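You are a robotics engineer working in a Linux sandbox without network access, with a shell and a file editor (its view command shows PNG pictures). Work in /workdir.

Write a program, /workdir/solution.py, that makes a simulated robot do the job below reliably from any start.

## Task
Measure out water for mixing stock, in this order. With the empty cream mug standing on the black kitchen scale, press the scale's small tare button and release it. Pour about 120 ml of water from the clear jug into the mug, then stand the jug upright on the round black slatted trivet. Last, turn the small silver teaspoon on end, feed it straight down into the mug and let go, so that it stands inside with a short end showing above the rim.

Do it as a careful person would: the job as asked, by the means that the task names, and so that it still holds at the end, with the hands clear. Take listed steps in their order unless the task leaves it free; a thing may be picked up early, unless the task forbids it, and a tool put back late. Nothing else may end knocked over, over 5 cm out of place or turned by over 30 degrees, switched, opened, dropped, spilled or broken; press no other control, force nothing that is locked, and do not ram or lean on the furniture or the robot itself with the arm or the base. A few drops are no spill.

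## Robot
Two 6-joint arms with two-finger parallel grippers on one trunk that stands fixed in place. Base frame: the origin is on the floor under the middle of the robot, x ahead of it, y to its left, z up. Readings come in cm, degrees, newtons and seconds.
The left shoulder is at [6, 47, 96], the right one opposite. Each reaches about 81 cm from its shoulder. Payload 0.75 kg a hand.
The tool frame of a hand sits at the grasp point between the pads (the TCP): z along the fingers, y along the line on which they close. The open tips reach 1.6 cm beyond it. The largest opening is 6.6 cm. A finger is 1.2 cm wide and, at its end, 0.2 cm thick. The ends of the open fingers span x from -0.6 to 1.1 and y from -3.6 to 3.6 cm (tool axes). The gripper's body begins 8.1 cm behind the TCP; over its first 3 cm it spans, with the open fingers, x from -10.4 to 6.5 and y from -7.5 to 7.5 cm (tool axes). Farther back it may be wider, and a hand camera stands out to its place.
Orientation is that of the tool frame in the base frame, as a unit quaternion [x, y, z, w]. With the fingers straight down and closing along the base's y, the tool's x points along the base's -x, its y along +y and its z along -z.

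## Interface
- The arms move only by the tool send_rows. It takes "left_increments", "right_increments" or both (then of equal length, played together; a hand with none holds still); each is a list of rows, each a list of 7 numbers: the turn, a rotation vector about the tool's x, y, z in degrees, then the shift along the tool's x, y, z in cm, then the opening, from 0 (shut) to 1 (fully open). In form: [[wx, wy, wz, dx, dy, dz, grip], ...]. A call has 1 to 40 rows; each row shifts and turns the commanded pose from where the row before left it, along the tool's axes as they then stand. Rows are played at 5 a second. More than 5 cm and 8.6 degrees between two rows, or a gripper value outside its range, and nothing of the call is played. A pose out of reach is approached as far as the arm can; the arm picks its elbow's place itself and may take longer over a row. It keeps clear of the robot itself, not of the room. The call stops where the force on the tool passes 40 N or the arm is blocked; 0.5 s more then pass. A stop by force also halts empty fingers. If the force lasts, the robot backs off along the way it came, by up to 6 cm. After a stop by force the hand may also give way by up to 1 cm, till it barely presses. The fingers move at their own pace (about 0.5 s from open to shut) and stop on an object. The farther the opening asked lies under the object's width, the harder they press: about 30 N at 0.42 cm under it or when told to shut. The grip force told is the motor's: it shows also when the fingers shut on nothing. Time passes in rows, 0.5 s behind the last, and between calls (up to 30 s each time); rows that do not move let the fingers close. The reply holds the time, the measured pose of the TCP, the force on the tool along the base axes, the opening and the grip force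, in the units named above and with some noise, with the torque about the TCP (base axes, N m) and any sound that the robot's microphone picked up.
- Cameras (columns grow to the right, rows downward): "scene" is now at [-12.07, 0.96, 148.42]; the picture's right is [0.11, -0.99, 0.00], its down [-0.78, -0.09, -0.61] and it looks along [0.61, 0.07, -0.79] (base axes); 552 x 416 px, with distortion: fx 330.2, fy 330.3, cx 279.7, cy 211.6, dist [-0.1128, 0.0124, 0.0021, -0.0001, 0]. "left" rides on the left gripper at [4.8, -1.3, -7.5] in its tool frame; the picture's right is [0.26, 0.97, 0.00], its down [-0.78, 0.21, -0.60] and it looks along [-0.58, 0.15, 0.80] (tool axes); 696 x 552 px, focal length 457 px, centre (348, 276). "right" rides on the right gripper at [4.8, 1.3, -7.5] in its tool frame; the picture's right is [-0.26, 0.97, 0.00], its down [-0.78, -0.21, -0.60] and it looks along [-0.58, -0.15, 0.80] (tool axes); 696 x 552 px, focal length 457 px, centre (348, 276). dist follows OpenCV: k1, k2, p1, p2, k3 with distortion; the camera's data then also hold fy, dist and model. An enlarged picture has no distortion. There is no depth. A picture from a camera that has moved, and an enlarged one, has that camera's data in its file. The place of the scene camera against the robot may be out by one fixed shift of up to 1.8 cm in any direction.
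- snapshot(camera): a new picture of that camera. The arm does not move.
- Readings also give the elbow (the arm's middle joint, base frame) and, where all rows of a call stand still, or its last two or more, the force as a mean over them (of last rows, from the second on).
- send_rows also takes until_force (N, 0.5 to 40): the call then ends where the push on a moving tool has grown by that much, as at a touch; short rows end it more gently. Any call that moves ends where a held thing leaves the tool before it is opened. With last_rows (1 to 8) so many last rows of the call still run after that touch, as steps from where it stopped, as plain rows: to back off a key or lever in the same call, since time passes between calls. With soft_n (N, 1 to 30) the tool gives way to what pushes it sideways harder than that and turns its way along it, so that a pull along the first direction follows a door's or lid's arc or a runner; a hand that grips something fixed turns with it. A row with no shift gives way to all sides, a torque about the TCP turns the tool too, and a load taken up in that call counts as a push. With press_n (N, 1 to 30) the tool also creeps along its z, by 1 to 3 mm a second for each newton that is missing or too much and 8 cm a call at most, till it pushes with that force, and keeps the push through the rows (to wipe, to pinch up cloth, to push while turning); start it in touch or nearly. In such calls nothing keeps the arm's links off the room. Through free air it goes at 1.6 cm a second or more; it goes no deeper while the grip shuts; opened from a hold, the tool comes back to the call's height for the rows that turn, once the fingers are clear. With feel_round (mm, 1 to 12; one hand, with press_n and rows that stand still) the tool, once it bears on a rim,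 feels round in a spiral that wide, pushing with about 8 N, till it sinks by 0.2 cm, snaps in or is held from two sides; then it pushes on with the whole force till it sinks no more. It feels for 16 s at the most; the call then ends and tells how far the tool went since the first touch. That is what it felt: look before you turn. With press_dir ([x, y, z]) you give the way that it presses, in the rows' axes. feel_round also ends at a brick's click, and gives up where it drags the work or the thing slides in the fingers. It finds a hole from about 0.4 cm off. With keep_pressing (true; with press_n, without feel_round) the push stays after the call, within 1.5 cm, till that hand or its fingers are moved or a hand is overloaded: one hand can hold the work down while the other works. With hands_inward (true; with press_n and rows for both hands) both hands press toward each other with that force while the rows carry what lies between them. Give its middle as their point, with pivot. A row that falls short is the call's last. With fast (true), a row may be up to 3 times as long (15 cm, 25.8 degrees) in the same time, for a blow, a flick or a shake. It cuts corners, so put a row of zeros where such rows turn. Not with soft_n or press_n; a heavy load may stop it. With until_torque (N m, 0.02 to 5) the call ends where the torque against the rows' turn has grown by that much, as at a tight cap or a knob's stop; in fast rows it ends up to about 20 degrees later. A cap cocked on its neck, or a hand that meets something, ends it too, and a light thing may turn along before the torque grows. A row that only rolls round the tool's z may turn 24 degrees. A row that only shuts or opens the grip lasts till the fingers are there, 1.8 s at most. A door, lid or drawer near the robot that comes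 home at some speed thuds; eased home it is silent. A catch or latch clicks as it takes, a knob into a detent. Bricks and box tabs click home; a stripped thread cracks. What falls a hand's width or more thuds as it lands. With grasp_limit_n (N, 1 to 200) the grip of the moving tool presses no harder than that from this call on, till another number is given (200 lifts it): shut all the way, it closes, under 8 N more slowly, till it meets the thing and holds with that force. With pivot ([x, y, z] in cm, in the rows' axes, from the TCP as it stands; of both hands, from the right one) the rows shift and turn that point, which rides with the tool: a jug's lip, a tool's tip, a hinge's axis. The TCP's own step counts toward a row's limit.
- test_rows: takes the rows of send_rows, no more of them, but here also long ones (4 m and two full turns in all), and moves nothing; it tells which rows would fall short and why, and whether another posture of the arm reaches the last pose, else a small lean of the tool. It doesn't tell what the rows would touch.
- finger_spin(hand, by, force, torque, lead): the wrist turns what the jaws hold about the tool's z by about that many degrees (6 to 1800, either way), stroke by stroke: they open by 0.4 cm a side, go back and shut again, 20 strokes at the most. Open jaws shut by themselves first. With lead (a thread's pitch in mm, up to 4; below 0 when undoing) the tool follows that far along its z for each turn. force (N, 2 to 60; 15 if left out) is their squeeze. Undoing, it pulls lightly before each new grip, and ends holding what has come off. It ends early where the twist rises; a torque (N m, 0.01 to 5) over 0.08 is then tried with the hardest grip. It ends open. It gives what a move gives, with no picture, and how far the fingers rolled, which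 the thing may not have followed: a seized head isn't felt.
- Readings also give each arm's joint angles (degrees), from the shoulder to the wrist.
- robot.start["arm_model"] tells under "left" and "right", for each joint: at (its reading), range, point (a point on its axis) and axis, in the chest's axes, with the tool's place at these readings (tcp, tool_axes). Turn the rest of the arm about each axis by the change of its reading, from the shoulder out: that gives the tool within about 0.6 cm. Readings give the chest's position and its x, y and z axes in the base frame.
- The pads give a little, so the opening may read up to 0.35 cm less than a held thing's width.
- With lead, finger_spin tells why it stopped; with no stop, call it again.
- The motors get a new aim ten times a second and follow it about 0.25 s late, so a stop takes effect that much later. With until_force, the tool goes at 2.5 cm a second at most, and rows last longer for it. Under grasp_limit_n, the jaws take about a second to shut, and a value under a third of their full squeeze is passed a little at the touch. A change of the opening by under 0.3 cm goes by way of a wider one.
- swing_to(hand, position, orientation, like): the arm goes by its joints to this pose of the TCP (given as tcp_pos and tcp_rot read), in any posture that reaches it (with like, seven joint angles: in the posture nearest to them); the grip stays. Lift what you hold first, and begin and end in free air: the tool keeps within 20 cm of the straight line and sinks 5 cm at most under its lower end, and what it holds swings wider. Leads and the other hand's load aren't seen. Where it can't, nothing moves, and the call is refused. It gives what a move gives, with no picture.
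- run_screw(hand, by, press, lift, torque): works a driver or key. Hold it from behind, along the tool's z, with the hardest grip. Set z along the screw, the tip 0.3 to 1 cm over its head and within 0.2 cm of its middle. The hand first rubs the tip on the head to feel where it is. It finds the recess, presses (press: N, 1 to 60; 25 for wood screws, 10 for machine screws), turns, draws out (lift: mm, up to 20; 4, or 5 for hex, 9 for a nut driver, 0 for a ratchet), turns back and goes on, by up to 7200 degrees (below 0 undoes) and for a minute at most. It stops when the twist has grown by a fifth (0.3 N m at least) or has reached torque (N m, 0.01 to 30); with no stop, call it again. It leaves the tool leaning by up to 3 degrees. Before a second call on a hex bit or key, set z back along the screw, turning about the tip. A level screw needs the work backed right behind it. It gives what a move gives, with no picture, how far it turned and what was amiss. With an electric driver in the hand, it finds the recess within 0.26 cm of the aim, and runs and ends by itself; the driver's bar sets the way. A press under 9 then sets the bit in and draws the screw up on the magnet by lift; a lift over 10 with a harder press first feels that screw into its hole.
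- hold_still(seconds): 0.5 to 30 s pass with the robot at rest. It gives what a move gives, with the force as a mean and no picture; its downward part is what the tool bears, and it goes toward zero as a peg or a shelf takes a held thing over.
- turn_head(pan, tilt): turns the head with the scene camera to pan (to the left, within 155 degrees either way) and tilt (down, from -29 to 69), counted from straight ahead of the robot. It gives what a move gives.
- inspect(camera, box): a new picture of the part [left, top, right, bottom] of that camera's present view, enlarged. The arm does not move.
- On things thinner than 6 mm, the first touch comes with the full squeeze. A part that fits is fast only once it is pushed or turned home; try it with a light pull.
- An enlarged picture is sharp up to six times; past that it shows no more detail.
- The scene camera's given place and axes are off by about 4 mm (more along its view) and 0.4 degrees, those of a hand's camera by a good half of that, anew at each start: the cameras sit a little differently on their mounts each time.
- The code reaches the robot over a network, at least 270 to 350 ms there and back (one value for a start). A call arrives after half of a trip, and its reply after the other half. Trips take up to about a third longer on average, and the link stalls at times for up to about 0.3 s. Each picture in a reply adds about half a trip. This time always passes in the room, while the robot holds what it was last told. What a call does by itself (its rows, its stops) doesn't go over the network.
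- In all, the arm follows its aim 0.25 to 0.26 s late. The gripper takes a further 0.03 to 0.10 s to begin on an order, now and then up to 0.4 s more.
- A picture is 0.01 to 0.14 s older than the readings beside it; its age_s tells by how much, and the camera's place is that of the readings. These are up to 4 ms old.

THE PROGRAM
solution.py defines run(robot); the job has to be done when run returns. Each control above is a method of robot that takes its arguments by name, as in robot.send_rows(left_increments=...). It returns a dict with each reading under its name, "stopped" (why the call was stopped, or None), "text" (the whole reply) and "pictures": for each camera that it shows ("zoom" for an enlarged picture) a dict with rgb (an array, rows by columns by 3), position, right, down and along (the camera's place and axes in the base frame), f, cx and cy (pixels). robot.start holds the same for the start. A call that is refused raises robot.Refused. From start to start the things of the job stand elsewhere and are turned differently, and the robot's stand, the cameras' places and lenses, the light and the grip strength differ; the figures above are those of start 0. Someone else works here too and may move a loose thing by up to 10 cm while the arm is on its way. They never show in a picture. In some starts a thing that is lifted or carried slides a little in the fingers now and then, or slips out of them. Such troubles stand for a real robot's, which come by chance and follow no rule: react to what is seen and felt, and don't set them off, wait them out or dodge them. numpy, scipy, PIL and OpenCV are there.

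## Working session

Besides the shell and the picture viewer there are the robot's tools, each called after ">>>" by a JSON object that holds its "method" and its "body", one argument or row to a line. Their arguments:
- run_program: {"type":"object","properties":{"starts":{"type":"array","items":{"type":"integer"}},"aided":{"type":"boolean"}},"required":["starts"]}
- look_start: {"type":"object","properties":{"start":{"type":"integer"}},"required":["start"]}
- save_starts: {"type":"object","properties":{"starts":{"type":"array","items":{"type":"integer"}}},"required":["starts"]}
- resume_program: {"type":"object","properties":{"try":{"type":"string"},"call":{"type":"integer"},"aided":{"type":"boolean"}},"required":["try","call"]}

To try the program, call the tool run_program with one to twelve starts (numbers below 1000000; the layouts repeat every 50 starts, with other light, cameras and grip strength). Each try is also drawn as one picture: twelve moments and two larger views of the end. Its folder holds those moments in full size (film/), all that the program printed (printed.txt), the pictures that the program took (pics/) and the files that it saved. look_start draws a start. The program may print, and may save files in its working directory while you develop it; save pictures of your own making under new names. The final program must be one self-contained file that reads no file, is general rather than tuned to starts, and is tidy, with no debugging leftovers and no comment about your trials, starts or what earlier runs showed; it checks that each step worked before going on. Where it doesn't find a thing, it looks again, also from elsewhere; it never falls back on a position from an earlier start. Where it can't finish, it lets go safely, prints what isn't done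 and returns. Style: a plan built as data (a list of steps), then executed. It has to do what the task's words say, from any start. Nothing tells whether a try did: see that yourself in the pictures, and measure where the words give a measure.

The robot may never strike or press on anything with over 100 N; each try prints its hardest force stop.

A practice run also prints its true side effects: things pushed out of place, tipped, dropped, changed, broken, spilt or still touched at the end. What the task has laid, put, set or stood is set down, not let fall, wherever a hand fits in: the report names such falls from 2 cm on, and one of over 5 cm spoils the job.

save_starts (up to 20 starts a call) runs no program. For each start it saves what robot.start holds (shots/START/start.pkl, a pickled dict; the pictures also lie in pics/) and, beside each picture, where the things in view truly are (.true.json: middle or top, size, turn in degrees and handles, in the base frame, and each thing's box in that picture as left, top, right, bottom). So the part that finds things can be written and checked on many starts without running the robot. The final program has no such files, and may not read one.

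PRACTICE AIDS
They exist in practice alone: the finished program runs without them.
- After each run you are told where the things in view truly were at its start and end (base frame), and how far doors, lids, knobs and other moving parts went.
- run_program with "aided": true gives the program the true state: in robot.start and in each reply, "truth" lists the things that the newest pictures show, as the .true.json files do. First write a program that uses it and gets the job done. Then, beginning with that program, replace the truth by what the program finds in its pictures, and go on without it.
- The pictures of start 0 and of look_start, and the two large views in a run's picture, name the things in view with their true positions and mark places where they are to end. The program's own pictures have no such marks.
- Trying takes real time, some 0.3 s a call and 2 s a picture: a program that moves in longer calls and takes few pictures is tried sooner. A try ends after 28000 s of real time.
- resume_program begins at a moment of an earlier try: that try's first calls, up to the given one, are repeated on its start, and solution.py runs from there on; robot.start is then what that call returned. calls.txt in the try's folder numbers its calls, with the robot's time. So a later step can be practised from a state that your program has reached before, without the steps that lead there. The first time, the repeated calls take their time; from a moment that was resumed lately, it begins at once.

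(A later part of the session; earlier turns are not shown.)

View /tmp/tr.png

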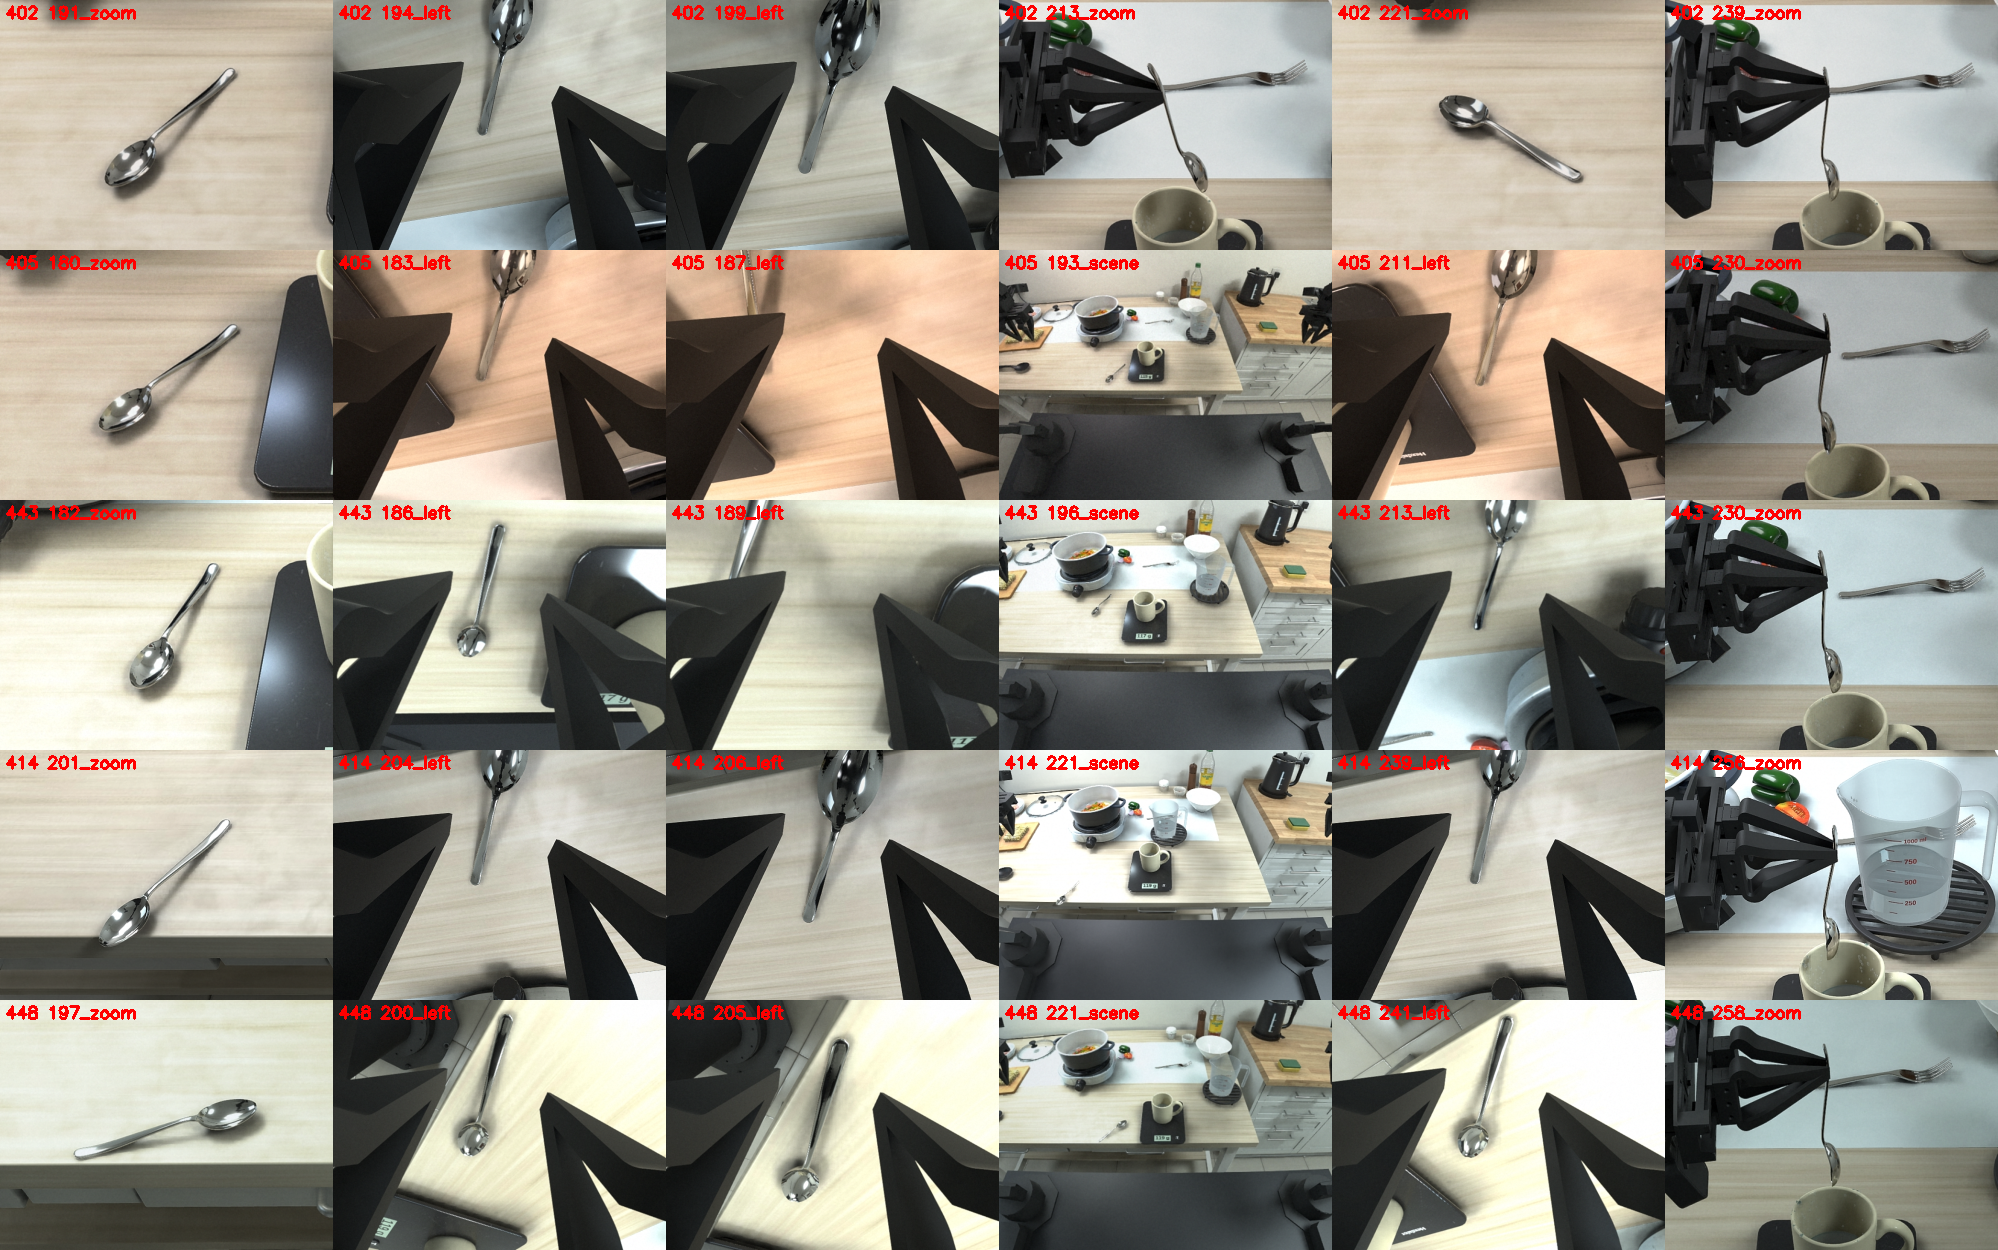

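>>> {"method": "run_program", "body": {
  "starts": [500,501,503,506,507,509,512,516,521,527,529,533]
}}

```text
start 500: the program ran to its end; ended at 282 s after 188 calls; force stops 1, the hardest at 40 N; side effects: none; picture: runs/062_start500/film.png
truly, at the start (base frame, cm): kitchen scale tare button middle [25.4, 4.9, 86.9], slid to -0.0 (shut 0.0, open 0.2); water jug middle [24.8, -20.2, 92.2], turned 99.0 degrees; mug middle [35.8, 8.6, 91.5], turned -90.0 degrees; trivet middle [52.1, -15.5, 85.9], turned 69.0 degrees; teaspoon middle [27.6, 39.0, 85.7], turned -70.0 degrees; mug top [35.8, 10.4, 87.5], turned -90.0 degrees; kitchen scale middle [34.0, 10.4, 85.9], turned -90.0 degrees; sponge middle [59.0, -60.0, 92.6]; heat knob middle [48.0, 40.8, 88.2], turned to -0.0 degrees (shut 0.0, open -250.0)
truly, at the end (base frame, cm): kitchen scale tare button middle [25.4, 4.9, 86.9], slid to -0.0 (shut 0.0, open 0.2); water jug middle [52.3, -15.6, 94.0], turned -96.0 degrees; mug middle [35.8, 8.6, 91.5], turned -90.0 degrees; trivet middle [52.1, -15.5, 85.9], turned 69.0 degrees; teaspoon middle [37.5, 8.9, 93.9], turned 112.0 degrees; heat knob middle [48.0, 40.8, 88.2], turned to -0.0 degrees (shut 0.0, open -250.0); sponge middle [59.0, -60.0, 92.6]; cooking pot middle [65.0, 40.0, 97.3], turned -105.0 degrees
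truly, parts that move: kitchen scale tare button slides from 0 (shut) to 2 (open) mm: -0 at the start, -0 to 2 on the way, -0 at the end; heat knob turns from 0 (shut) to -250 (open) degrees: -0 at the start, -0 to -0 on the way, -0 at the end; packet drawer slides from 0 (shut) to 330 (open) mm: 0 at the start, 0 to 0 on the way, 0 at the end; utensil drawer slides from 0 (shut) to 330 (open) mm: 0 at the start, 0 to 0 on the way, 0 at the end
Done, with 120 g of water in the mug.

start 501: the program ran to its end; ended at 273 s after 184 calls; force stops 0; side effects: none; picture: runs/062_start501/film.png
truly, at the start (base frame, cm): kitchen scale tare button middle [25.4, 0.9, 86.9], slid to -0.0 (shut 0.0, open 0.2); water jug middle [25.9, -18.6, 92.2], turned -77.0 degrees; mug middle [35.8, 4.6, 91.5], turned -90.0 degrees; trivet middle [54.0, -18.9, 85.9], turned 10.0 degrees; teaspoon middle [23.3, 24.4, 85.7], turned -61.0 degrees; mug top [35.8, 6.4, 87.5], turned -90.0 degrees; kitchen scale middle [34.0, 6.4, 85.9], turned -90.0 degrees
truly, at the end (base frame, cm): kitchen scale tare button middle [25.4, 0.9, 86.9], slid to -0.0 (shut 0.0, open 0.2); water jug middle [54.2, -19.1, 94.0], turned -95.0 degrees; mug middle [35.8, 4.6, 91.5], turned -90.0 degrees; trivet middle [54.0, -18.9, 85.9], turned 10.0 degrees; teaspoon middle [34.9, 4.7, 93.8], turned 58.0 degrees; heat knob middle [48.0, 40.8, 88.2], turned to -0.0 degrees (shut 0.0, open -250.0); sponge middle [59.0, -60.0, 92.6]; cooking pot middle [65.0, 40.0, 97.3], turned -105.0 degrees
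truly, parts that move: kitchen scale tare button slides from 0 (shut) to 2 (open) mm: -0 at the start, -0 to 2 on the way, -0 at the end; heat knob turns from 0 (shut) to -250 (open) degrees: -0 at the start, -0 to -0 on the way, -0 at the end; packet drawer slides from 0 (shut) to 330 (open) mm: 0 at the start, 0 to 0 on the way, 0 at the end
Done, with 118 g of water in the mug.

start 503: the program ran to its end; ended at 339 s after 243 calls; force stops 0; side effects: none; picture: runs/062_start503/film.png
truly, at the start (base frame, cm): kitchen scale tare button middle [30.4, -4.3, 86.9], slid to -0.0 (shut 0.0, open 0.2); water jug middle [32.5, -26.1, 92.2], turned -144.0 degrees; mug middle [40.8, -0.6, 91.5], turned -90.0 degrees; trivet middle [55.5, -24.8, 85.9], turned -103.0 degrees; teaspoon middle [32.6, 23.1, 85.7], turned -64.0 degrees; kitchen scale middle [39.0, 1.2, 85.9], turned -90.0 degrees
truly, at the end (base frame, cm): kitchen scale tare button middle [30.4, -4.3, 86.9], slid to -0.0 (shut 0.0, open 0.2); water jug middle [56.0, -25.3, 94.0], turned -96.0 degrees; mug middle [40.8, -0.6, 91.5], turned -90.0 degrees; trivet middle [55.5, -24.8, 85.9], turned -103.0 degrees; teaspoon middle [39.2, 1.1, 93.5], turned 37.0 degrees; heat knob middle [53.0, 35.8, 88.2], turned to -0.0 degrees (shut 0.0, open -250.0)
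truly, parts that move: kitchen scale tare button slides from 0 (shut) to 2 (open) mm: -0 at the start, -0 to 2 on the way, -0 at the end; heat knob turns from 0 (shut) to -250 (open) degrees: -0 at the start, -0 to -0 on the way, -0 at the end; packet drawer slides from 0 (shut) to 330 (open) mm: 0 at the start, 0 to 0 on the way, 0 at the end; utensil drawer slides from 0 (shut) to 330 (open) mm: 0 at the start, 0 to 0 on the way, 0 at the end
Could not stand the teaspoon in the mug: the left arm did not get there: stopped in row 4 (left hand): the held thing left the tool; the commanded pose is now the measured one.
Done, with 118 g of water in the mug.

start 506: the program ran to its end; ended at 287 s after 200 calls; force stops 0; side effects: none; picture: runs/062_start506/film.png
truly, at the start (base frame, cm): kitchen scale tare button middle [35.4, 6.0, 86.9], slid to -0.0 (shut 0.0, open 0.2); water jug middle [36.7, -20.8, 92.2], turned -162.0 degrees; mug middle [45.8, 9.7, 91.5], turned -90.0 degrees; trivet middle [63.6, -11.0, 85.9], turned 172.0 degrees; teaspoon middle [37.3, 27.4, 85.7], turned 5.0 degrees; kitchen scale middle [44.0, 11.5, 85.9], turned -90.0 degrees
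truly, at the end (base frame, cm): kitchen scale tare button middle [35.4, 6.0, 86.9], slid to -0.0 (shut 0.0, open 0.2); water jug middle [63.6, -11.2, 94.0], turned -95.0 degrees; mug middle [45.8, 9.7, 91.5], turned -90.0 degrees; trivet middle [63.6, -11.0, 85.9], turned 172.0 degrees; teaspoon middle [44.3, 10.3, 93.8], turned 38.0 degrees; heat knob middle [58.0, 45.8, 88.2], turned to -0.0 degrees (shut 0.0, open -250.0)
truly, parts that move: kitchen scale tare button slides from 0 (shut) to 2 (open) mm: -0 at the start, -0 to 2 on the way, -0 at the end; heat knob turns from 0 (shut) to -250 (open) degrees: -0 at the start, -0 to -0 on the way, -0 at the end; packet drawer slides from 0 (shut) to 330 (open) mm: 0 at the start, 0 to 0 on the way, 0 at the end
Done, with 122 g of water in the mug.

start 507: the program ran to its end; ended at 311 s after 207 calls; force stops 0; side effects: none; picture: runs/062_start507/film.png
truly, at the start (base frame, cm): kitchen scale tare button middle [28.9, 1.5, 86.9], slid to -0.0 (shut 0.0, open 0.2); water jug middle [36.7, -21.7, 92.2], turned 85.0 degrees; mug middle [39.3, 5.2, 91.5], turned -90.0 degrees; trivet middle [58.0, -22.4, 85.9], turned 82.0 degrees; teaspoon middle [40.5, 29.7, 85.7], turned -129.0 degrees; kitchen scale middle [37.5, 7.0, 85.9], turned -90.0 degrees
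truly, at the end (base frame, cm): kitchen scale tare button middle [28.9, 1.5, 86.9], slid to -0.0 (shut 0.0, open 0.2); water jug middle [58.2, -22.3, 94.0], turned -95.0 degrees; mug middle [39.3, 5.2, 91.5], turned -90.0 degrees; trivet middle [58.0, -22.4, 85.9], turned 82.0 degrees; teaspoon middle [39.2, 4.9, 93.8], turned 93.0 degrees; heat knob middle [58.0, 45.8, 88.2], turned to -0.0 degrees (shut 0.0, open -250.0)
truly, parts that move: kitchen scale tare button slides from 0 (shut) to 2 (open) mm: -0 at the start, -0 to 2 on the way, -0 at the end; heat knob turns from 0 (shut) to -250 (open) degrees: -0 at the start, -0 to -0 on the way, -0 at the end; packet drawer slides from 0 (shut) to 330 (open) mm: 0 at the start, 0 to 0 on the way, 0 at the end
Done, with 121 g of water in the mug.

start 509: the program ran to its end; ended at 293 s after 195 calls; force stops 0; side effects: none; picture: runs/062_start509/film.png
truly, at the start (base frame, cm): kitchen scale tare button middle [30.4, 2.5, 86.9], slid to -0.0 (shut 0.0, open 0.2); water jug middle [35.1, -22.6, 92.2], turned -87.0 degrees; mug middle [40.8, 6.2, 91.5], turned -90.0 degrees; trivet middle [54.4, -15.7, 85.9], turned 173.0 degrees; teaspoon middle [29.5, 34.9, 85.7], turned 22.0 degrees; kitchen scale middle [39.0, 8.0, 85.9], turned -90.0 degrees; sponge middle [64.0, -60.0, 92.6]
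truly, at the end (base frame, cm): kitchen scale tare button middle [30.4, 2.5, 86.9], slid to -0.0 (shut 0.0, open 0.2); water jug middle [54.2, -15.8, 94.0], turned -94.0 degrees; mug middle [40.8, 6.2, 91.5], turned -90.0 degrees; trivet middle [54.4, -15.7, 85.9], turned 173.0 degrees; teaspoon middle [39.7, 10.4, 94.3], turned -68.0 degrees; heat knob middle [53.0, 40.8, 88.2], turned to -0.0 degrees (shut 0.0, open -250.0)
truly, parts that move: kitchen scale tare button slides from 0 (shut) to 2 (open) mm: -0 at the start, -0 to 2 on the way, -0 at the end; heat knob turns from 0 (shut) to -250 (open) degrees: -0 at the start, -0 to -0 on the way, -0 at the end; packet drawer slides from 0 (shut) to 330 (open) mm: 0 at the start, 0 to 0 on the way, 0 at the end
Done, with 117 g of water in the mug.

start 512: the program ran to its end; ended at 294 s after 198 calls; force stops 0; side effects: none; picture: runs/062_start512/film.png
truly, at the start (base frame, cm): kitchen scale tare button middle [30.4, -6.3, 86.9], slid to -0.0 (shut 0.0, open 0.2); water jug middle [32.4, -26.4, 92.2], turned 103.0 degrees; mug middle [40.8, -2.6, 91.5], turned -90.0 degrees; trivet middle [54.3, -20.6, 85.9], turned -4.0 degrees; teaspoon middle [41.1, 25.8, 85.7], turned 136.0 degrees; heat knob middle [53.0, 40.8, 88.2], turned to -0.0 degrees (shut 0.0, open -250.0); kitchen scale middle [39.0, -0.8, 85.9], turned -90.0 degrees
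truly, at the end (base frame, cm): kitchen scale tare button middle [30.4, -6.3, 86.9], slid to -0.0 (shut 0.0, open 0.2); water jug middle [54.2, -21.0, 94.0], turned -94.0 degrees; mug middle [40.8, -2.6, 91.5], turned -90.0 degrees; trivet middle [54.3, -20.6, 85.9], turned -4.0 degrees; teaspoon middle [42.1, -2.6, 93.9], turned 117.0 degrees; heat knob middle [53.0, 40.8, 88.2], turned to -0.0 degrees (shut 0.0, open -250.0)
truly, parts that move: kitchen scale tare button slides from 0 (shut) to 2 (open) mm: -0 at the start, -0 to 2 on the way, -0 at the end; heat knob turns from 0 (shut) to -250 (open) degrees: -0 at the start, -0 to -0 on the way, -0 at the end; packet drawer slides from 0 (shut) to 330 (open) mm: 0 at the start, 0 to 0 on the way, 0 at the end
Done, with 118 g of water in the mug.

start 516: the program ran to its end; ended at 341 s after 223 calls; force stops 0; side effects: none; picture: runs/062_start516/film.png
truly, at the start (base frame, cm): kitchen scale tare button middle [30.4, -4.7, 86.9], slid to -0.0 (shut 0.0, open 0.2); water jug middle [34.0, -28.8, 92.2], turned 113.0 degrees; mug middle [40.8, -1.0, 91.5], turned -90.0 degrees; trivet middle [56.5, -20.5, 85.9], turned 108.0 degrees; teaspoon middle [34.6, 28.8, 85.7], turned -43.0 degrees; kitchen scale middle [39.0, 0.8, 85.9], turned -90.0 degrees; heat knob middle [53.0, 30.8, 88.2], turned to -0.0 degrees (shut 0.0, open -250.0)
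truly, at the end (base frame, cm): kitchen scale tare button middle [30.4, -4.7, 86.9], slid to -0.0 (shut 0.0, open 0.2); water jug middle [56.4, -20.9, 94.0], turned -95.0 degrees; mug middle [40.8, -1.0, 91.5], turned -90.0 degrees; trivet middle [56.5, -20.5, 85.9], turned 107.0 degrees; teaspoon middle [42.0, -1.0, 93.9], turned 108.0 degrees; heat knob middle [53.0, 30.8, 88.2], turned to -0.0 degrees (shut 0.0, open -250.0)
truly, parts that move: kitchen scale tare button slides from 0 (shut) to 2 (open) mm: -0 at the start, -0 to 2 on the way, -0 at the end; heat knob turns from 0 (shut) to -250 (open) degrees: -0 at the start, -0 to -0 on the way, -0 at the end; packet drawer slides from 0 (shut) to 330 (open) mm: 0 at the start, 0 to 0 on the way, 0 at the end; utensil drawer slides from 0 (shut) to 330 (open) mm: 0 at the start, 0 to 0 on the way, 0 at the end
Could not pick up the teaspoon: the hand's camera does not show the thing where it was.
Done, with 119 g of water in the mug.

start 521: the program ran to its end; ended at 272 s after 192 calls; force stops 0; side effects: none; picture: runs/062_start521/film.png
truly, at the start (base frame, cm): kitchen scale tare button middle [35.4, -1.8, 86.9], slid to -0.0 (shut 0.0, open 0.2); water jug middle [43.2, -24.4, 92.2], turned -119.0 degrees; mug middle [45.8, 1.9, 91.5], turned -90.0 degrees; trivet middle [65.7, -25.3, 85.9], turned -107.0 degrees; teaspoon middle [42.7, 20.6, 85.7], turned 127.0 degrees; kitchen scale middle [44.0, 3.7, 85.9], turned -90.0 degrees
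truly, at the end (base frame, cm): kitchen scale tare button middle [35.4, -1.8, 86.9], slid to -0.0 (shut 0.0, open 0.2); water jug middle [65.7, -25.7, 94.0], turned -106.0 degrees; mug middle [45.8, 1.9, 91.5], turned -90.0 degrees; trivet middle [65.7, -25.3, 85.9], turned -107.0 degrees; teaspoon middle [48.1, 4.3, 93.9], turned 178.0 degrees; heat knob middle [58.0, 35.8, 88.2], turned to -0.0 degrees (shut 0.0, open -250.0)
truly, parts that move: kitchen scale tare button slides from 0 (shut) to 2 (open) mm: -0 at the start, -0 to 2 on the way, -0 at the end; heat knob turns from 0 (shut) to -250 (open) degrees: -0 at the start, -0 to -0 on the way, -0 at the end; packet drawer slides from 0 (shut) to 330 (open) mm: 0 at the start, 0 to 0 on the way, 0 at the end
Done, with 120 g of water in the mug.

start 527: the program ran to its end; ended at 300 s after 211 calls; force stops 0; side effects: none; picture: runs/062_start527/film.png
truly, at the start (base frame, cm): kitchen scale tare button middle [30.4, 5.1, 86.9], slid to -0.0 (shut 0.0, open 0.2); water jug middle [33.5, -10.7, 92.2], turned 178.0 degrees; mug middle [40.8, 8.8, 91.5], turned -90.0 degrees; trivet middle [56.3, -14.7, 85.9], turned 172.0 degrees; teaspoon middle [32.0, 44.2, 85.7], turned 151.0 degrees; kitchen scale middle [39.0, 10.6, 85.9], turned -90.0 degrees; sponge middle [64.0, -55.0, 92.6]
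truly, at the end (base frame, cm): kitchen scale tare button middle [30.4, 5.1, 86.9], slid to -0.0 (shut 0.0, open 0.2); water jug middle [56.6, -14.4, 94.0], turned -93.0 degrees; mug middle [40.8, 8.8, 91.5], turned -90.0 degrees; trivet middle [56.3, -14.7, 85.9], turned 172.0 degrees; teaspoon middle [40.5, 8.4, 93.9], turned 112.0 degrees; heat knob middle [53.0, 45.8, 88.2], turned to -0.0 degrees (shut 0.0, open -250.0)
truly, parts that move: kitchen scale tare button slides from 0 (shut) to 2 (open) mm: -0 at the start, -0 to 2 on the way, -0 at the end; heat knob turns from 0 (shut) to -250 (open) degrees: -0 at the start, -0 to -0 on the way, -0 at the end; packet drawer slides from 0 (shut) to 330 (open) mm: 0 at the start, 0 to 0 on the way, 0 at the end; utensil drawer slides from 0 (shut) to 330 (open) mm: 0 at the start, 0 to 0 on the way, 0 at the end
Done, with 120 g of water in the mug.

start 529: the program ran to its end; ended at 286 s after 205 calls; force stops 0; side effects: none; picture: runs/062_start529/film.png
truly, at the start (base frame, cm): kitchen scale tare button middle [25.4, -3.3, 86.9], slid to -0.0 (shut 0.0, open 0.2); water jug middle [26.6, -19.1, 92.2], turned -106.0 degrees; mug middle [35.8, 0.4, 91.5], turned -90.0 degrees; trivet middle [51.5, -28.3, 85.9], turned 177.0 degrees; teaspoon middle [28.4, 20.4, 85.7], turned 106.0 degrees; kitchen scale middle [34.0, 2.2, 85.9], turned -90.0 degrees; heat knob middle [48.0, 35.8, 88.2], turned to -0.0 degrees (shut 0.0, open -250.0); cooking pot middle [65.0, 35.0, 97.3], turned -105.0 degrees; shrimp middle [62.4, 29.9, 94.2], turned -86.0 degrees; shrimp middle [65.0, 34.4, 93.6], turned -89.0 degrees; tomato piece middle [64.4, 32.5, 93.2], turned -165.0 degrees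; onion piece middle [66.5, 38.0, 93.1], turned -111.0 degrees; tomato piece middle [66.9, 38.9, 93.2], turned -129.0 degrees
truly, at the end (base frame, cm): kitchen scale tare button middle [25.4, -3.3, 86.9], slid to -0.0 (shut 0.0, open 0.2); water jug middle [51.4, -29.2, 94.0], turned -97.0 degrees; mug middle [35.8, 0.4, 91.5], turned -90.0 degrees; trivet middle [51.5, -28.3, 85.9], turned 177.0 degrees; teaspoon middle [35.0, 0.2, 93.9], turned 74.0 degrees; heat knob middle [48.0, 35.8, 88.2], turned to -0.0 degrees (shut 0.0, open -250.0); cooking pot middle [65.0, 35.0, 97.3], turned -105.0 degrees; sponge middle [59.0, -65.0, 92.6]
truly, parts that move: kitchen scale tare button slides from 0 (shut) to 2 (open) mm: -0 at the start, -0 to 2 on the way, -0 at the end; heat knob turns from 0 (shut) to -250 (open) degrees: -0 at the start, -0 to -0 on the way, -0 at the end; packet drawer slides from 0 (shut) to 330 (open) mm: 0 at the start, 0 to 0 on the way, 0 at the end
Done, with 115 g of water in the mug.

start 533: the program ran to its end; ended at 333 s after 211 calls; force stops 0; side effects: none; picture: runs/062_start533/film.png
truly, at the start (base frame, cm): kitchen scale tare button middle [21.8, -3.5, 86.9], slid to -0.0 (shut 0.0, open 0.2); water jug middle [29.5, -15.6, 92.2], turned 1.0 degrees; mug middle [32.2, 0.2, 91.5], turned -90.0 degrees; trivet middle [52.3, -18.5, 85.9], turned 99.0 degrees; teaspoon middle [35.3, 29.9, 85.7], turned 61.0 degrees; mug top [32.2, 2.0, 87.5], turned -90.0 degrees; kitchen scale middle [30.4, 2.0, 85.9], turned -90.0 degrees; sponge middle [59.0, -60.0, 92.6]
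truly, at the end (base frame, cm): kitchen scale tare button middle [21.8, -3.5, 86.9], slid to -0.0 (shut 0.0, open 0.2); water jug middle [52.3, -18.8, 94.0], turned -94.0 degrees; mug middle [32.2, 0.2, 91.5], turned -90.0 degrees; trivet middle [52.3, -18.5, 85.9], turned 99.0 degrees; teaspoon middle [30.9, 0.1, 94.0], turned 69.0 degrees; heat knob middle [48.0, 40.8, 88.2], turned to -0.0 degrees (shut 0.0, open -250.0); sponge middle [59.0, -60.0, 92.6]; cooking pot middle [65.0, 40.0, 97.3], turned -105.0 degrees
truly, parts that move: kitchen scale tare button slides from 0 (shut) to 2 (open) mm: -0 at the start, -0 to 2 on the way, -0 at the end; heat knob turns from 0 (shut) to -250 (open) degrees: -0 at the start, -0 to -0 on the way, -0 at the end; packet drawer slides from 0 (shut) to 330 (open) mm: 0 at the start, 0 to 0 on the way, 0 at the end
Done, with 120 g of water in the mug.
```

```bash
cd /workdir && python3 - <<'P'
import cv2,glob,numpy as np
ss=[500,501,503,506,507,509,512,516,521,527,529,533]
ims=[]
for s in ss:
    f=sorted(glob.glob(f'runs/062_start{s}/film/*.png'))[-1]
    im=cv2.imread(f); h,w=im.shape[:2]
    im=im[int(.12*h):int(.68*h),int(.3*w):int(.8*w)]
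    im=cv2.resize(im,(440,370),interpolation=cv2.INTER_CUBIC); cv2.putText(im,str(s),(5,20),0,0.7,(0,0,255),2); ims.append(im)
cv2.imwrite('/tmp/ends.png',np.vstack([np.hstack(ims[i:i+4]) for i in range(0,12,4)]))
P
for s in 500 503 509 521; do echo "== $s"; ls runs/062_start$s/pics | grep png | tail -50 | tr '\n' ' '; echo; done; tail -75 runs/062_start503/calls.txt | tr '\n' ';'; echo; grep -v -E "send_rows$|inspect$|snapshot$" runs/062_start500/calls.txt | head
```

```text
== 500
119_zoom.png 120_zoom.png 121_zoom.png 122_zoom.png 123_zoom.png 124_zoom.png 125_zoom.png 126_zoom.png 128_zoom.png 129_zoom.png 131_zoom.png 132_zoom.png 135_zoom.png 136_zoom.png 137_zoom.png 138_zoom.png 139_zoom.png 140_zoom.png 141_zoom.png 142_zoom.png 144_zoom.png 145_zoom.png 147_zoom.png 148_zoom.png 149_zoom.png 150_zoom.png 152_zoom.png 154_zoom.png 155_zoom.png 158_zoom.png 162_zoom.png 163_zoom.png 171_zoom.png 172_zoom.png 174_zoom.png 175_zoom.png 177_scene.png 178_zoom.png 179_zoom.png 182_left.png 184_left.png 197_zoom.png 198_zoom.png 200_zoom.png 202_zoom.png 205_zoom.png 207_zoom.png 209_zoom.png 211_zoom.png 217_zoom.png 
== 503
215_zoom.png 217_zoom.png 223_zoom.png 224_zoom.png 226_scene.png 227_zoom.png 228_zoom.png 229_zoom.png 230_zoom.png 231_zoom.png 232_zoom.png 233_zoom.png 234_zoom.png 235_zoom.png 236_zoom.png 237_zoom.png 238_zoom.png 239_zoom.png 240_zoom.png 243_scene.png 244_zoom.png 245_zoom.png 246_zoom.png 247_zoom.png 248_zoom.png 249_zoom.png 250_zoom.png 251_zoom.png 252_zoom.png 253_zoom.png 254_zoom.png 255_zoom.png 256_zoom.png 257_zoom.png 260_scene.png 261_zoom.png 262_zoom.png 263_zoom.png 264_zoom.png 265_zoom.png 266_zoom.png 267_zoom.png 268_zoom.png 269_zoom.png 270_zoom.png 271_zoom.png 272_zoom.png 273_zoom.png 274_zoom.png 275_zoom.png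 
== 509
121_zoom.png 122_zoom.png 123_zoom.png 124_zoom.png 125_zoom.png 128_zoom.png 129_zoom.png 131_zoom.png 132_zoom.png 133_zoom.png 135_zoom.png 136_zoom.png 137_zoom.png 138_zoom.png 139_zoom.png 141_zoom.png 142_zoom.png 143_zoom.png 144_zoom.png 145_zoom.png 146_zoom.png 148_zoom.png 151_zoom.png 156_zoom.png 157_zoom.png 159_zoom.png 160_zoom.png 169_zoom.png 170_zoom.png 171_zoom.png 172_zoom.png 174_scene.png 175_zoom.png 176_zoom.png 179_left.png 181_left.png 194_zoom.png 195_zoom.png 199_zoom.png 200_zoom.png 202_zoom.png 205_zoom.png 207_zoom.png 209_zoom.png 211_zoom.png 213_zoom.png 215_zoom.png 217_zoom.png 220_zoom.png 225_zoom.png 
== 521
116_zoom.png 117_zoom.png 118_zoom.png 119_zoom.png 120_zoom.png 121_zoom.png 122_zoom.png 123_zoom.png 124_zoom.png 125_zoom.png 126_zoom.png 128_zoom.png 130_zoom.png 132_zoom.png 133_zoom.png 135_zoom.png 136_zoom.png 137_zoom.png 139_zoom.png 140_zoom.png 141_zoom.png 144_zoom.png 145_zoom.png 148_zoom.png 152_zoom.png 153_zoom.png 155_zoom.png 156_zoom.png 165_zoom.png 166_zoom.png 168_zoom.png 169_zoom.png 171_scene.png 172_zoom.png 173_zoom.png 176_left.png 180_left.png 193_zoom.png 194_zoom.png 196_zoom.png 198_zoom.png 200_zoom.png 202_zoom.png 204_zoom.png 207_zoom.png 209_zoom.png 211_zoom.png 213_zoom.png 215_zoom.png 221_zoom.png 
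169 240.4 s send_rows;170 241.4 s send_rows;171 243.0 s send_rows;172 245.4 s send_rows;173 252.7 s send_rows;174 256.1 s send_rows;175 257.5 s send_rows;176 258.5 s send_rows;177 259.5 s send_rows;178 259.9 s inspect;179 260.6 s inspect;180 262.5 s send_rows;181 263.7 s send_rows;182 264.9 s send_rows;183 265.2 s inspect;184 266.0 s inspect;185 268.1 s send_rows;186 268.4 s inspect;187 270.6 s send_rows;188 270.9 s inspect;189 272.5 s send_rows;190 274.1 s send_rows;191 276.4 s send_rows;192 284.0 s send_rows;193 284.3 s inspect;194 285.3 s inspect;195 287.1 s turn_head;196 287.4 s snapshot;197 287.9 s inspect;198 291.2 s inspect;199 292.3 s inspect;200 293.1 s inspect;201 293.9 s inspect;202 294.9 s inspect;203 295.9 s inspect;204 296.9 s inspect;205 297.8 s inspect;206 298.8 s inspect;207 299.7 s inspect;208 300.7 s inspect;209 301.7 s inspect;210 302.5 s inspect;211 304.5 s turn_head;212 304.8 s snapshot;213 305.2 s inspect;214 309.2 s inspect;215 310.1 s inspect;216 311.0 s inspect;217 312.0 s inspect;218 312.8 s inspect;219 313.6 s inspect;220 314.4 s inspect;221 315.4 s inspect;222 316.4 s inspect;223 317.2 s inspect;224 318.3 s inspect;225 319.3 s inspect;226 320.2 s inspect;227 322.5 s turn_head;228 322.8 s snapshot;229 323.3 s inspect;230 326.7 s inspect;231 327.7 s inspect;232 328.8 s inspect;233 329.8 s inspect;234 330.9 s inspect;235 331.8 s inspect;236 332.6 s inspect;237 333.5 s inspect;238 334.5 s inspect;239 335.4 s inspect;240 336.4 s inspect;241 337.3 s inspect;242 338.2 s inspect;243 338.7 s inspect;
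2 5.3 s turn_head
6 11.1 s turn_head
9 14.6 s turn_head
135 182.1 s hold_still
151 218.6 s turn_head
```

View /tmp/ends.png

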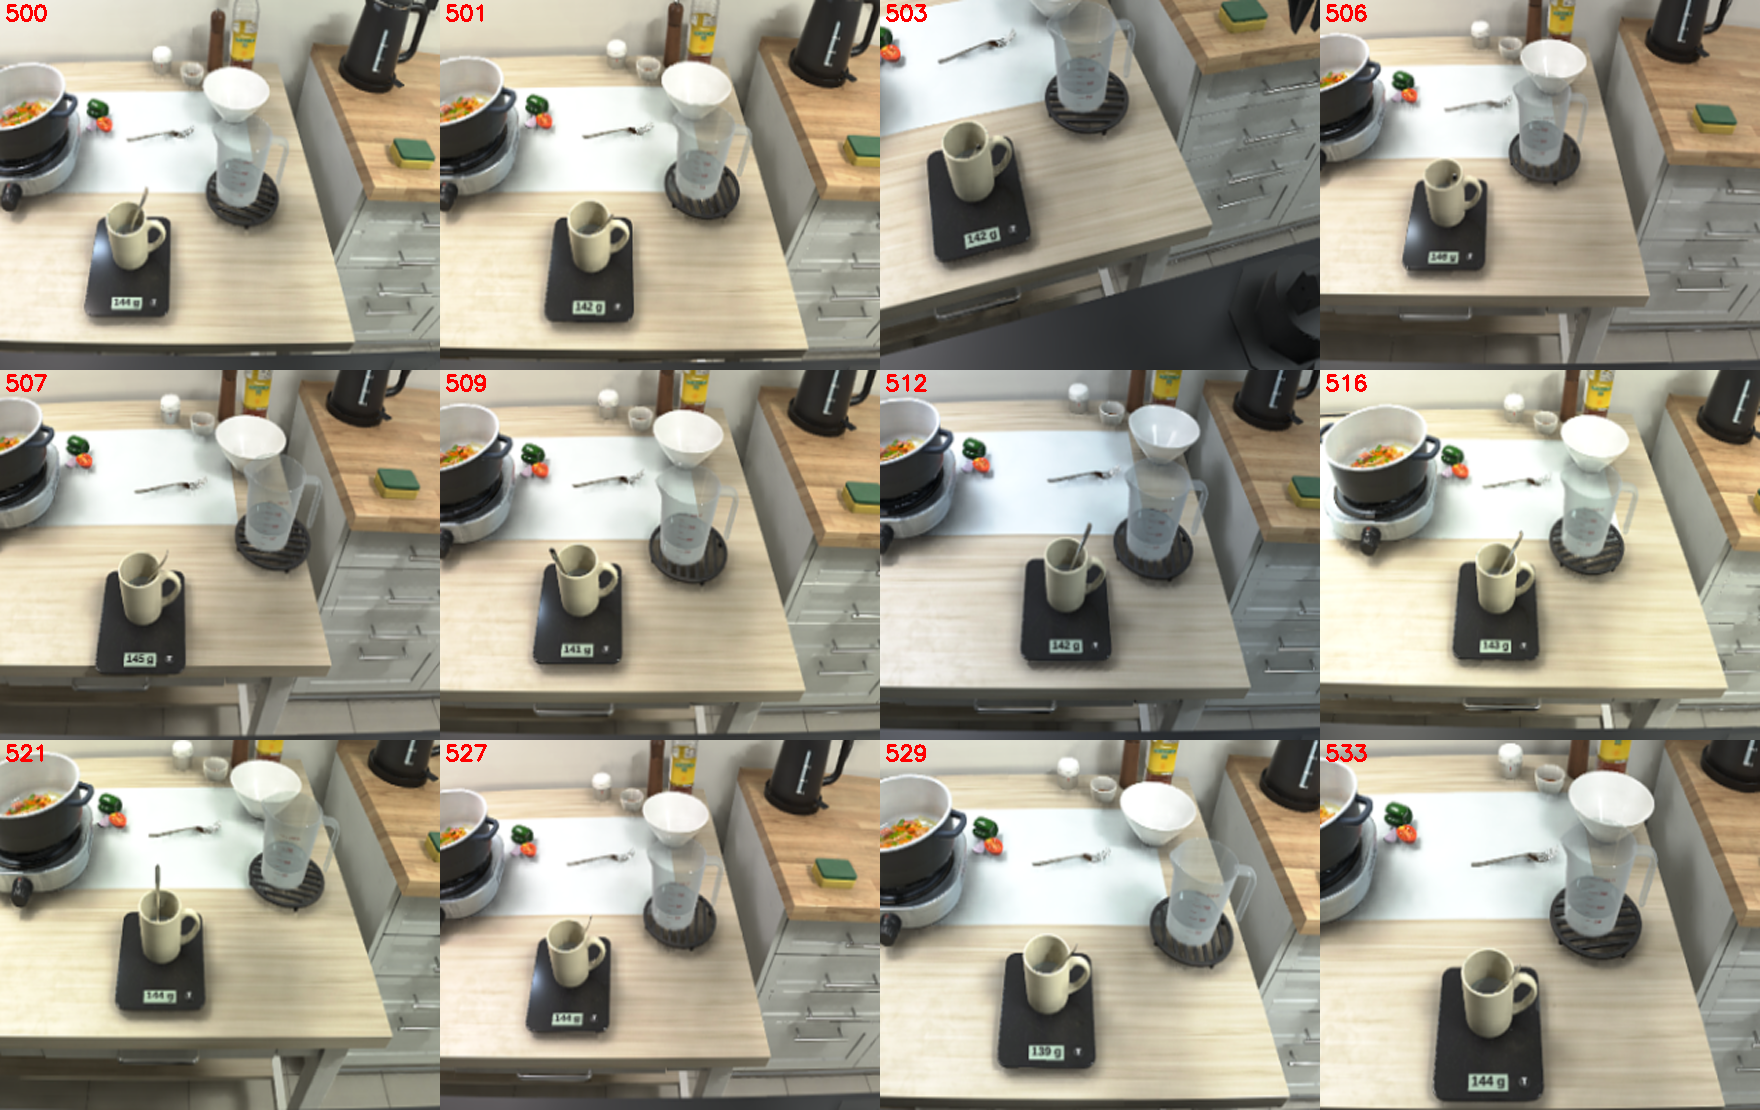

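```bash
cd /workdir && ls runs/062_start503/pics | grep png | tail -66 | head -22 | tr '\n' ' '; echo; cat runs/062_start500/calls.txt | tr '\n' ';' | sed 's/send_rows/R/g; s/inspect/i/g; s/ s / /g'; echo; ls runs/062_start500/pics | grep -E "(left|right).png" | tr '\n' ' '
```

```text
165_zoom.png 170_zoom.png 171_zoom.png 179_zoom.png 180_zoom.png 181_zoom.png 183_zoom.png 185_scene.png 186_zoom.png 187_zoom.png 190_left.png 192_left.png 206_zoom.png 207_zoom.png 211_zoom.png 212_zoom.png 215_zoom.png 217_zoom.png 223_zoom.png 224_zoom.png 226_scene.png 227_zoom.png 
1 4.0 R;2 5.3 turn_head;3 5.7 snapshot;4 8.0 i;5 9.1 i;6 11.1 turn_head;7 11.4 snapshot;8 12.1 i;9 14.6 turn_head;10 15.0 snapshot;11 15.6 i;12 22.7 R;13 23.8 R;14 24.1 snapshot;15 26.8 R;16 27.1 snapshot;17 29.1 R;18 34.0 R;19 36.4 R;20 43.1 R;21 43.5 i;22 44.5 i;23 45.4 i;24 45.9 i;25 52.6 R;26 53.7 R;27 54.1 snapshot;28 56.3 R;29 56.6 snapshot;30 59.1 R;31 60.8 R;32 69.6 R;33 71.3 R;34 73.9 R;35 77.6 R;36 77.9 i;37 84.8 R;38 86.0 R;39 86.3 snapshot;40 89.1 R;41 90.1 R;42 90.5 snapshot;43 92.8 R;44 94.8 R;45 97.1 R;46 99.3 R;47 99.7 i;48 101.1 i;49 102.1 i;50 111.5 R;51 113.2 R;52 113.5 i;53 114.1 i;54 115.0 i;55 117.5 R;56 117.8 i;57 118.3 i;58 119.2 i;59 121.8 R;60 122.1 i;61 122.6 i;62 123.6 i;63 126.0 R;64 126.4 i;65 126.8 i;66 127.7 i;67 130.3 R;68 130.7 i;69 131.1 i;70 132.1 i;71 134.1 R;72 134.4 i;73 134.9 i;74 135.7 i;75 137.8 R;76 138.2 i;77 138.7 i;78 139.6 i;79 141.9 R;80 142.2 i;81 142.7 i;82 143.6 i;83 145.6 R;84 145.9 i;85 146.3 i;86 147.3 i;87 149.2 R;88 149.6 i;89 150.1 i;90 151.0 i;91 152.9 R;92 153.3 i;93 153.7 i;94 154.2 i;95 155.4 R;96 155.7 i;97 156.3 i;98 157.6 R;99 157.9 i;100 158.3 i;101 158.8 i;102 159.4 i;103 159.9 i;104 160.4 i;105 160.9 i;106 161.4 i;107 162.6 R;108 162.9 i;109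 163.4 i;110 164.6 R;111 164.9 i;112 165.4 i;113 166.6 R;114 166.9 i;115 167.4 i;116 167.9 i;117 168.6 i;118 169.1 i;119 169.6 i;120 170.1 i;121 170.6 i;122 171.8 R;123 172.1 i;124 172.7 i;125 173.9 R;126 174.2 i;127 174.7 i;128 175.2 i;129 175.6 i;130 176.1 i;131 177.3 R;132 177.7 i;133 178.1 i;134 179.8 R;135 182.1 hold_still;136 182.4 i;137 188.8 R;138 192.7 R;139 193.0 i;140 194.4 i;141 196.8 R;142 198.5 R;143 203.4 R;144 205.1 R;145 207.4 R;146 213.7 R;147 214.1 i;148 215.1 i;149 215.9 i;150 216.7 i;151 218.6 turn_head;152 218.9 snapshot;153 219.4 i;154 220.4 i;155 224.4 R;156 225.5 R;157 225.8 snapshot;158 228.4 R;159 228.7 snapshot;160 230.4 R;161 235.3 R;162 236.4 R;163 237.5 R;164 238.9 R;165 241.4 R;166 248.7 R;167 252.1 R;168 253.4 R;169 254.5 R;170 254.8 i;171 255.8 i;172 258.3 R;173 258.6 i;174 260.2 R;175 260.6 i;176 262.4 R;177 262.7 i;178 264.7 R;179 265.1 i;180 266.3 R;181 266.6 i;182 268.0 R;183 268.4 i;184 270.2 R;185 271.7 R;186 274.0 R;187 281.4 R;188 281.7 i;
000_left.png 000_right.png 017_left.png 019_left.png 034_right.png 036_right.png 050_right.png 054_right.png 182_left.png 184_left.png 
```

View /workdir/runs/062_start500/film.png

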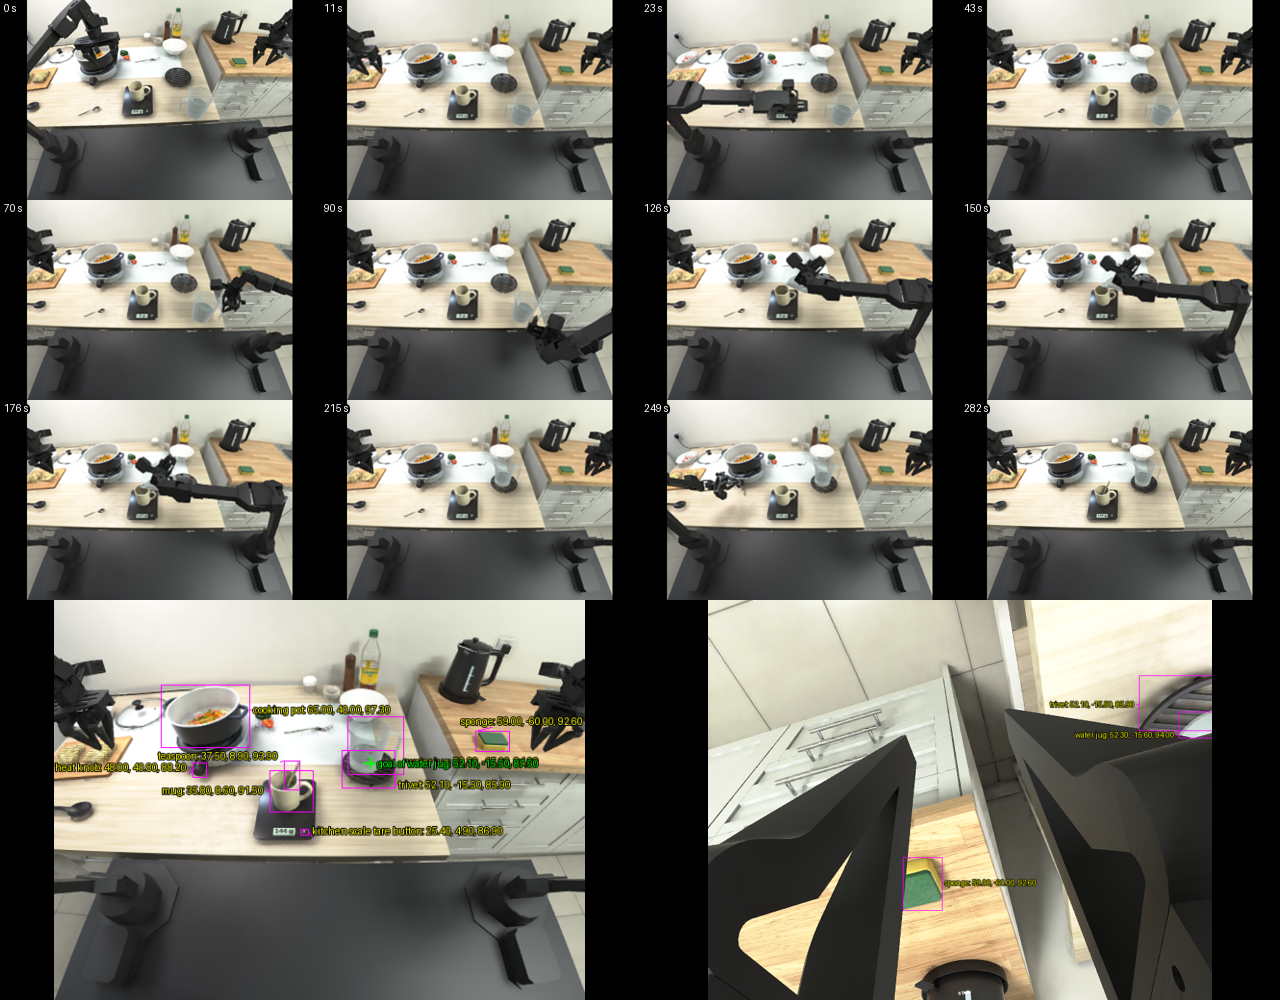

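```bash
cd /workdir && python3 - <<'P'
import cv2,glob,numpy as np
ns=['206_zoom','207_zoom','211_zoom','212_zoom','215_zoom','217_zoom','223_zoom','224_zoom']
r=[]
for n in ns:
    im=cv2.resize(cv2.imread(f'runs/062_start503/pics/{n}.png'),(480,360),interpolation=cv2.INTER_AREA); cv2.putText(im,f'{n}',(5,18),0,0.55,(0,0,255),2); r.append(im)
cv2.imwrite('/tmp/tr.png',np.vstack([np.hstack(r[:4]),np.hstack(r[4:])]))
P
```

```text
(no output)
```

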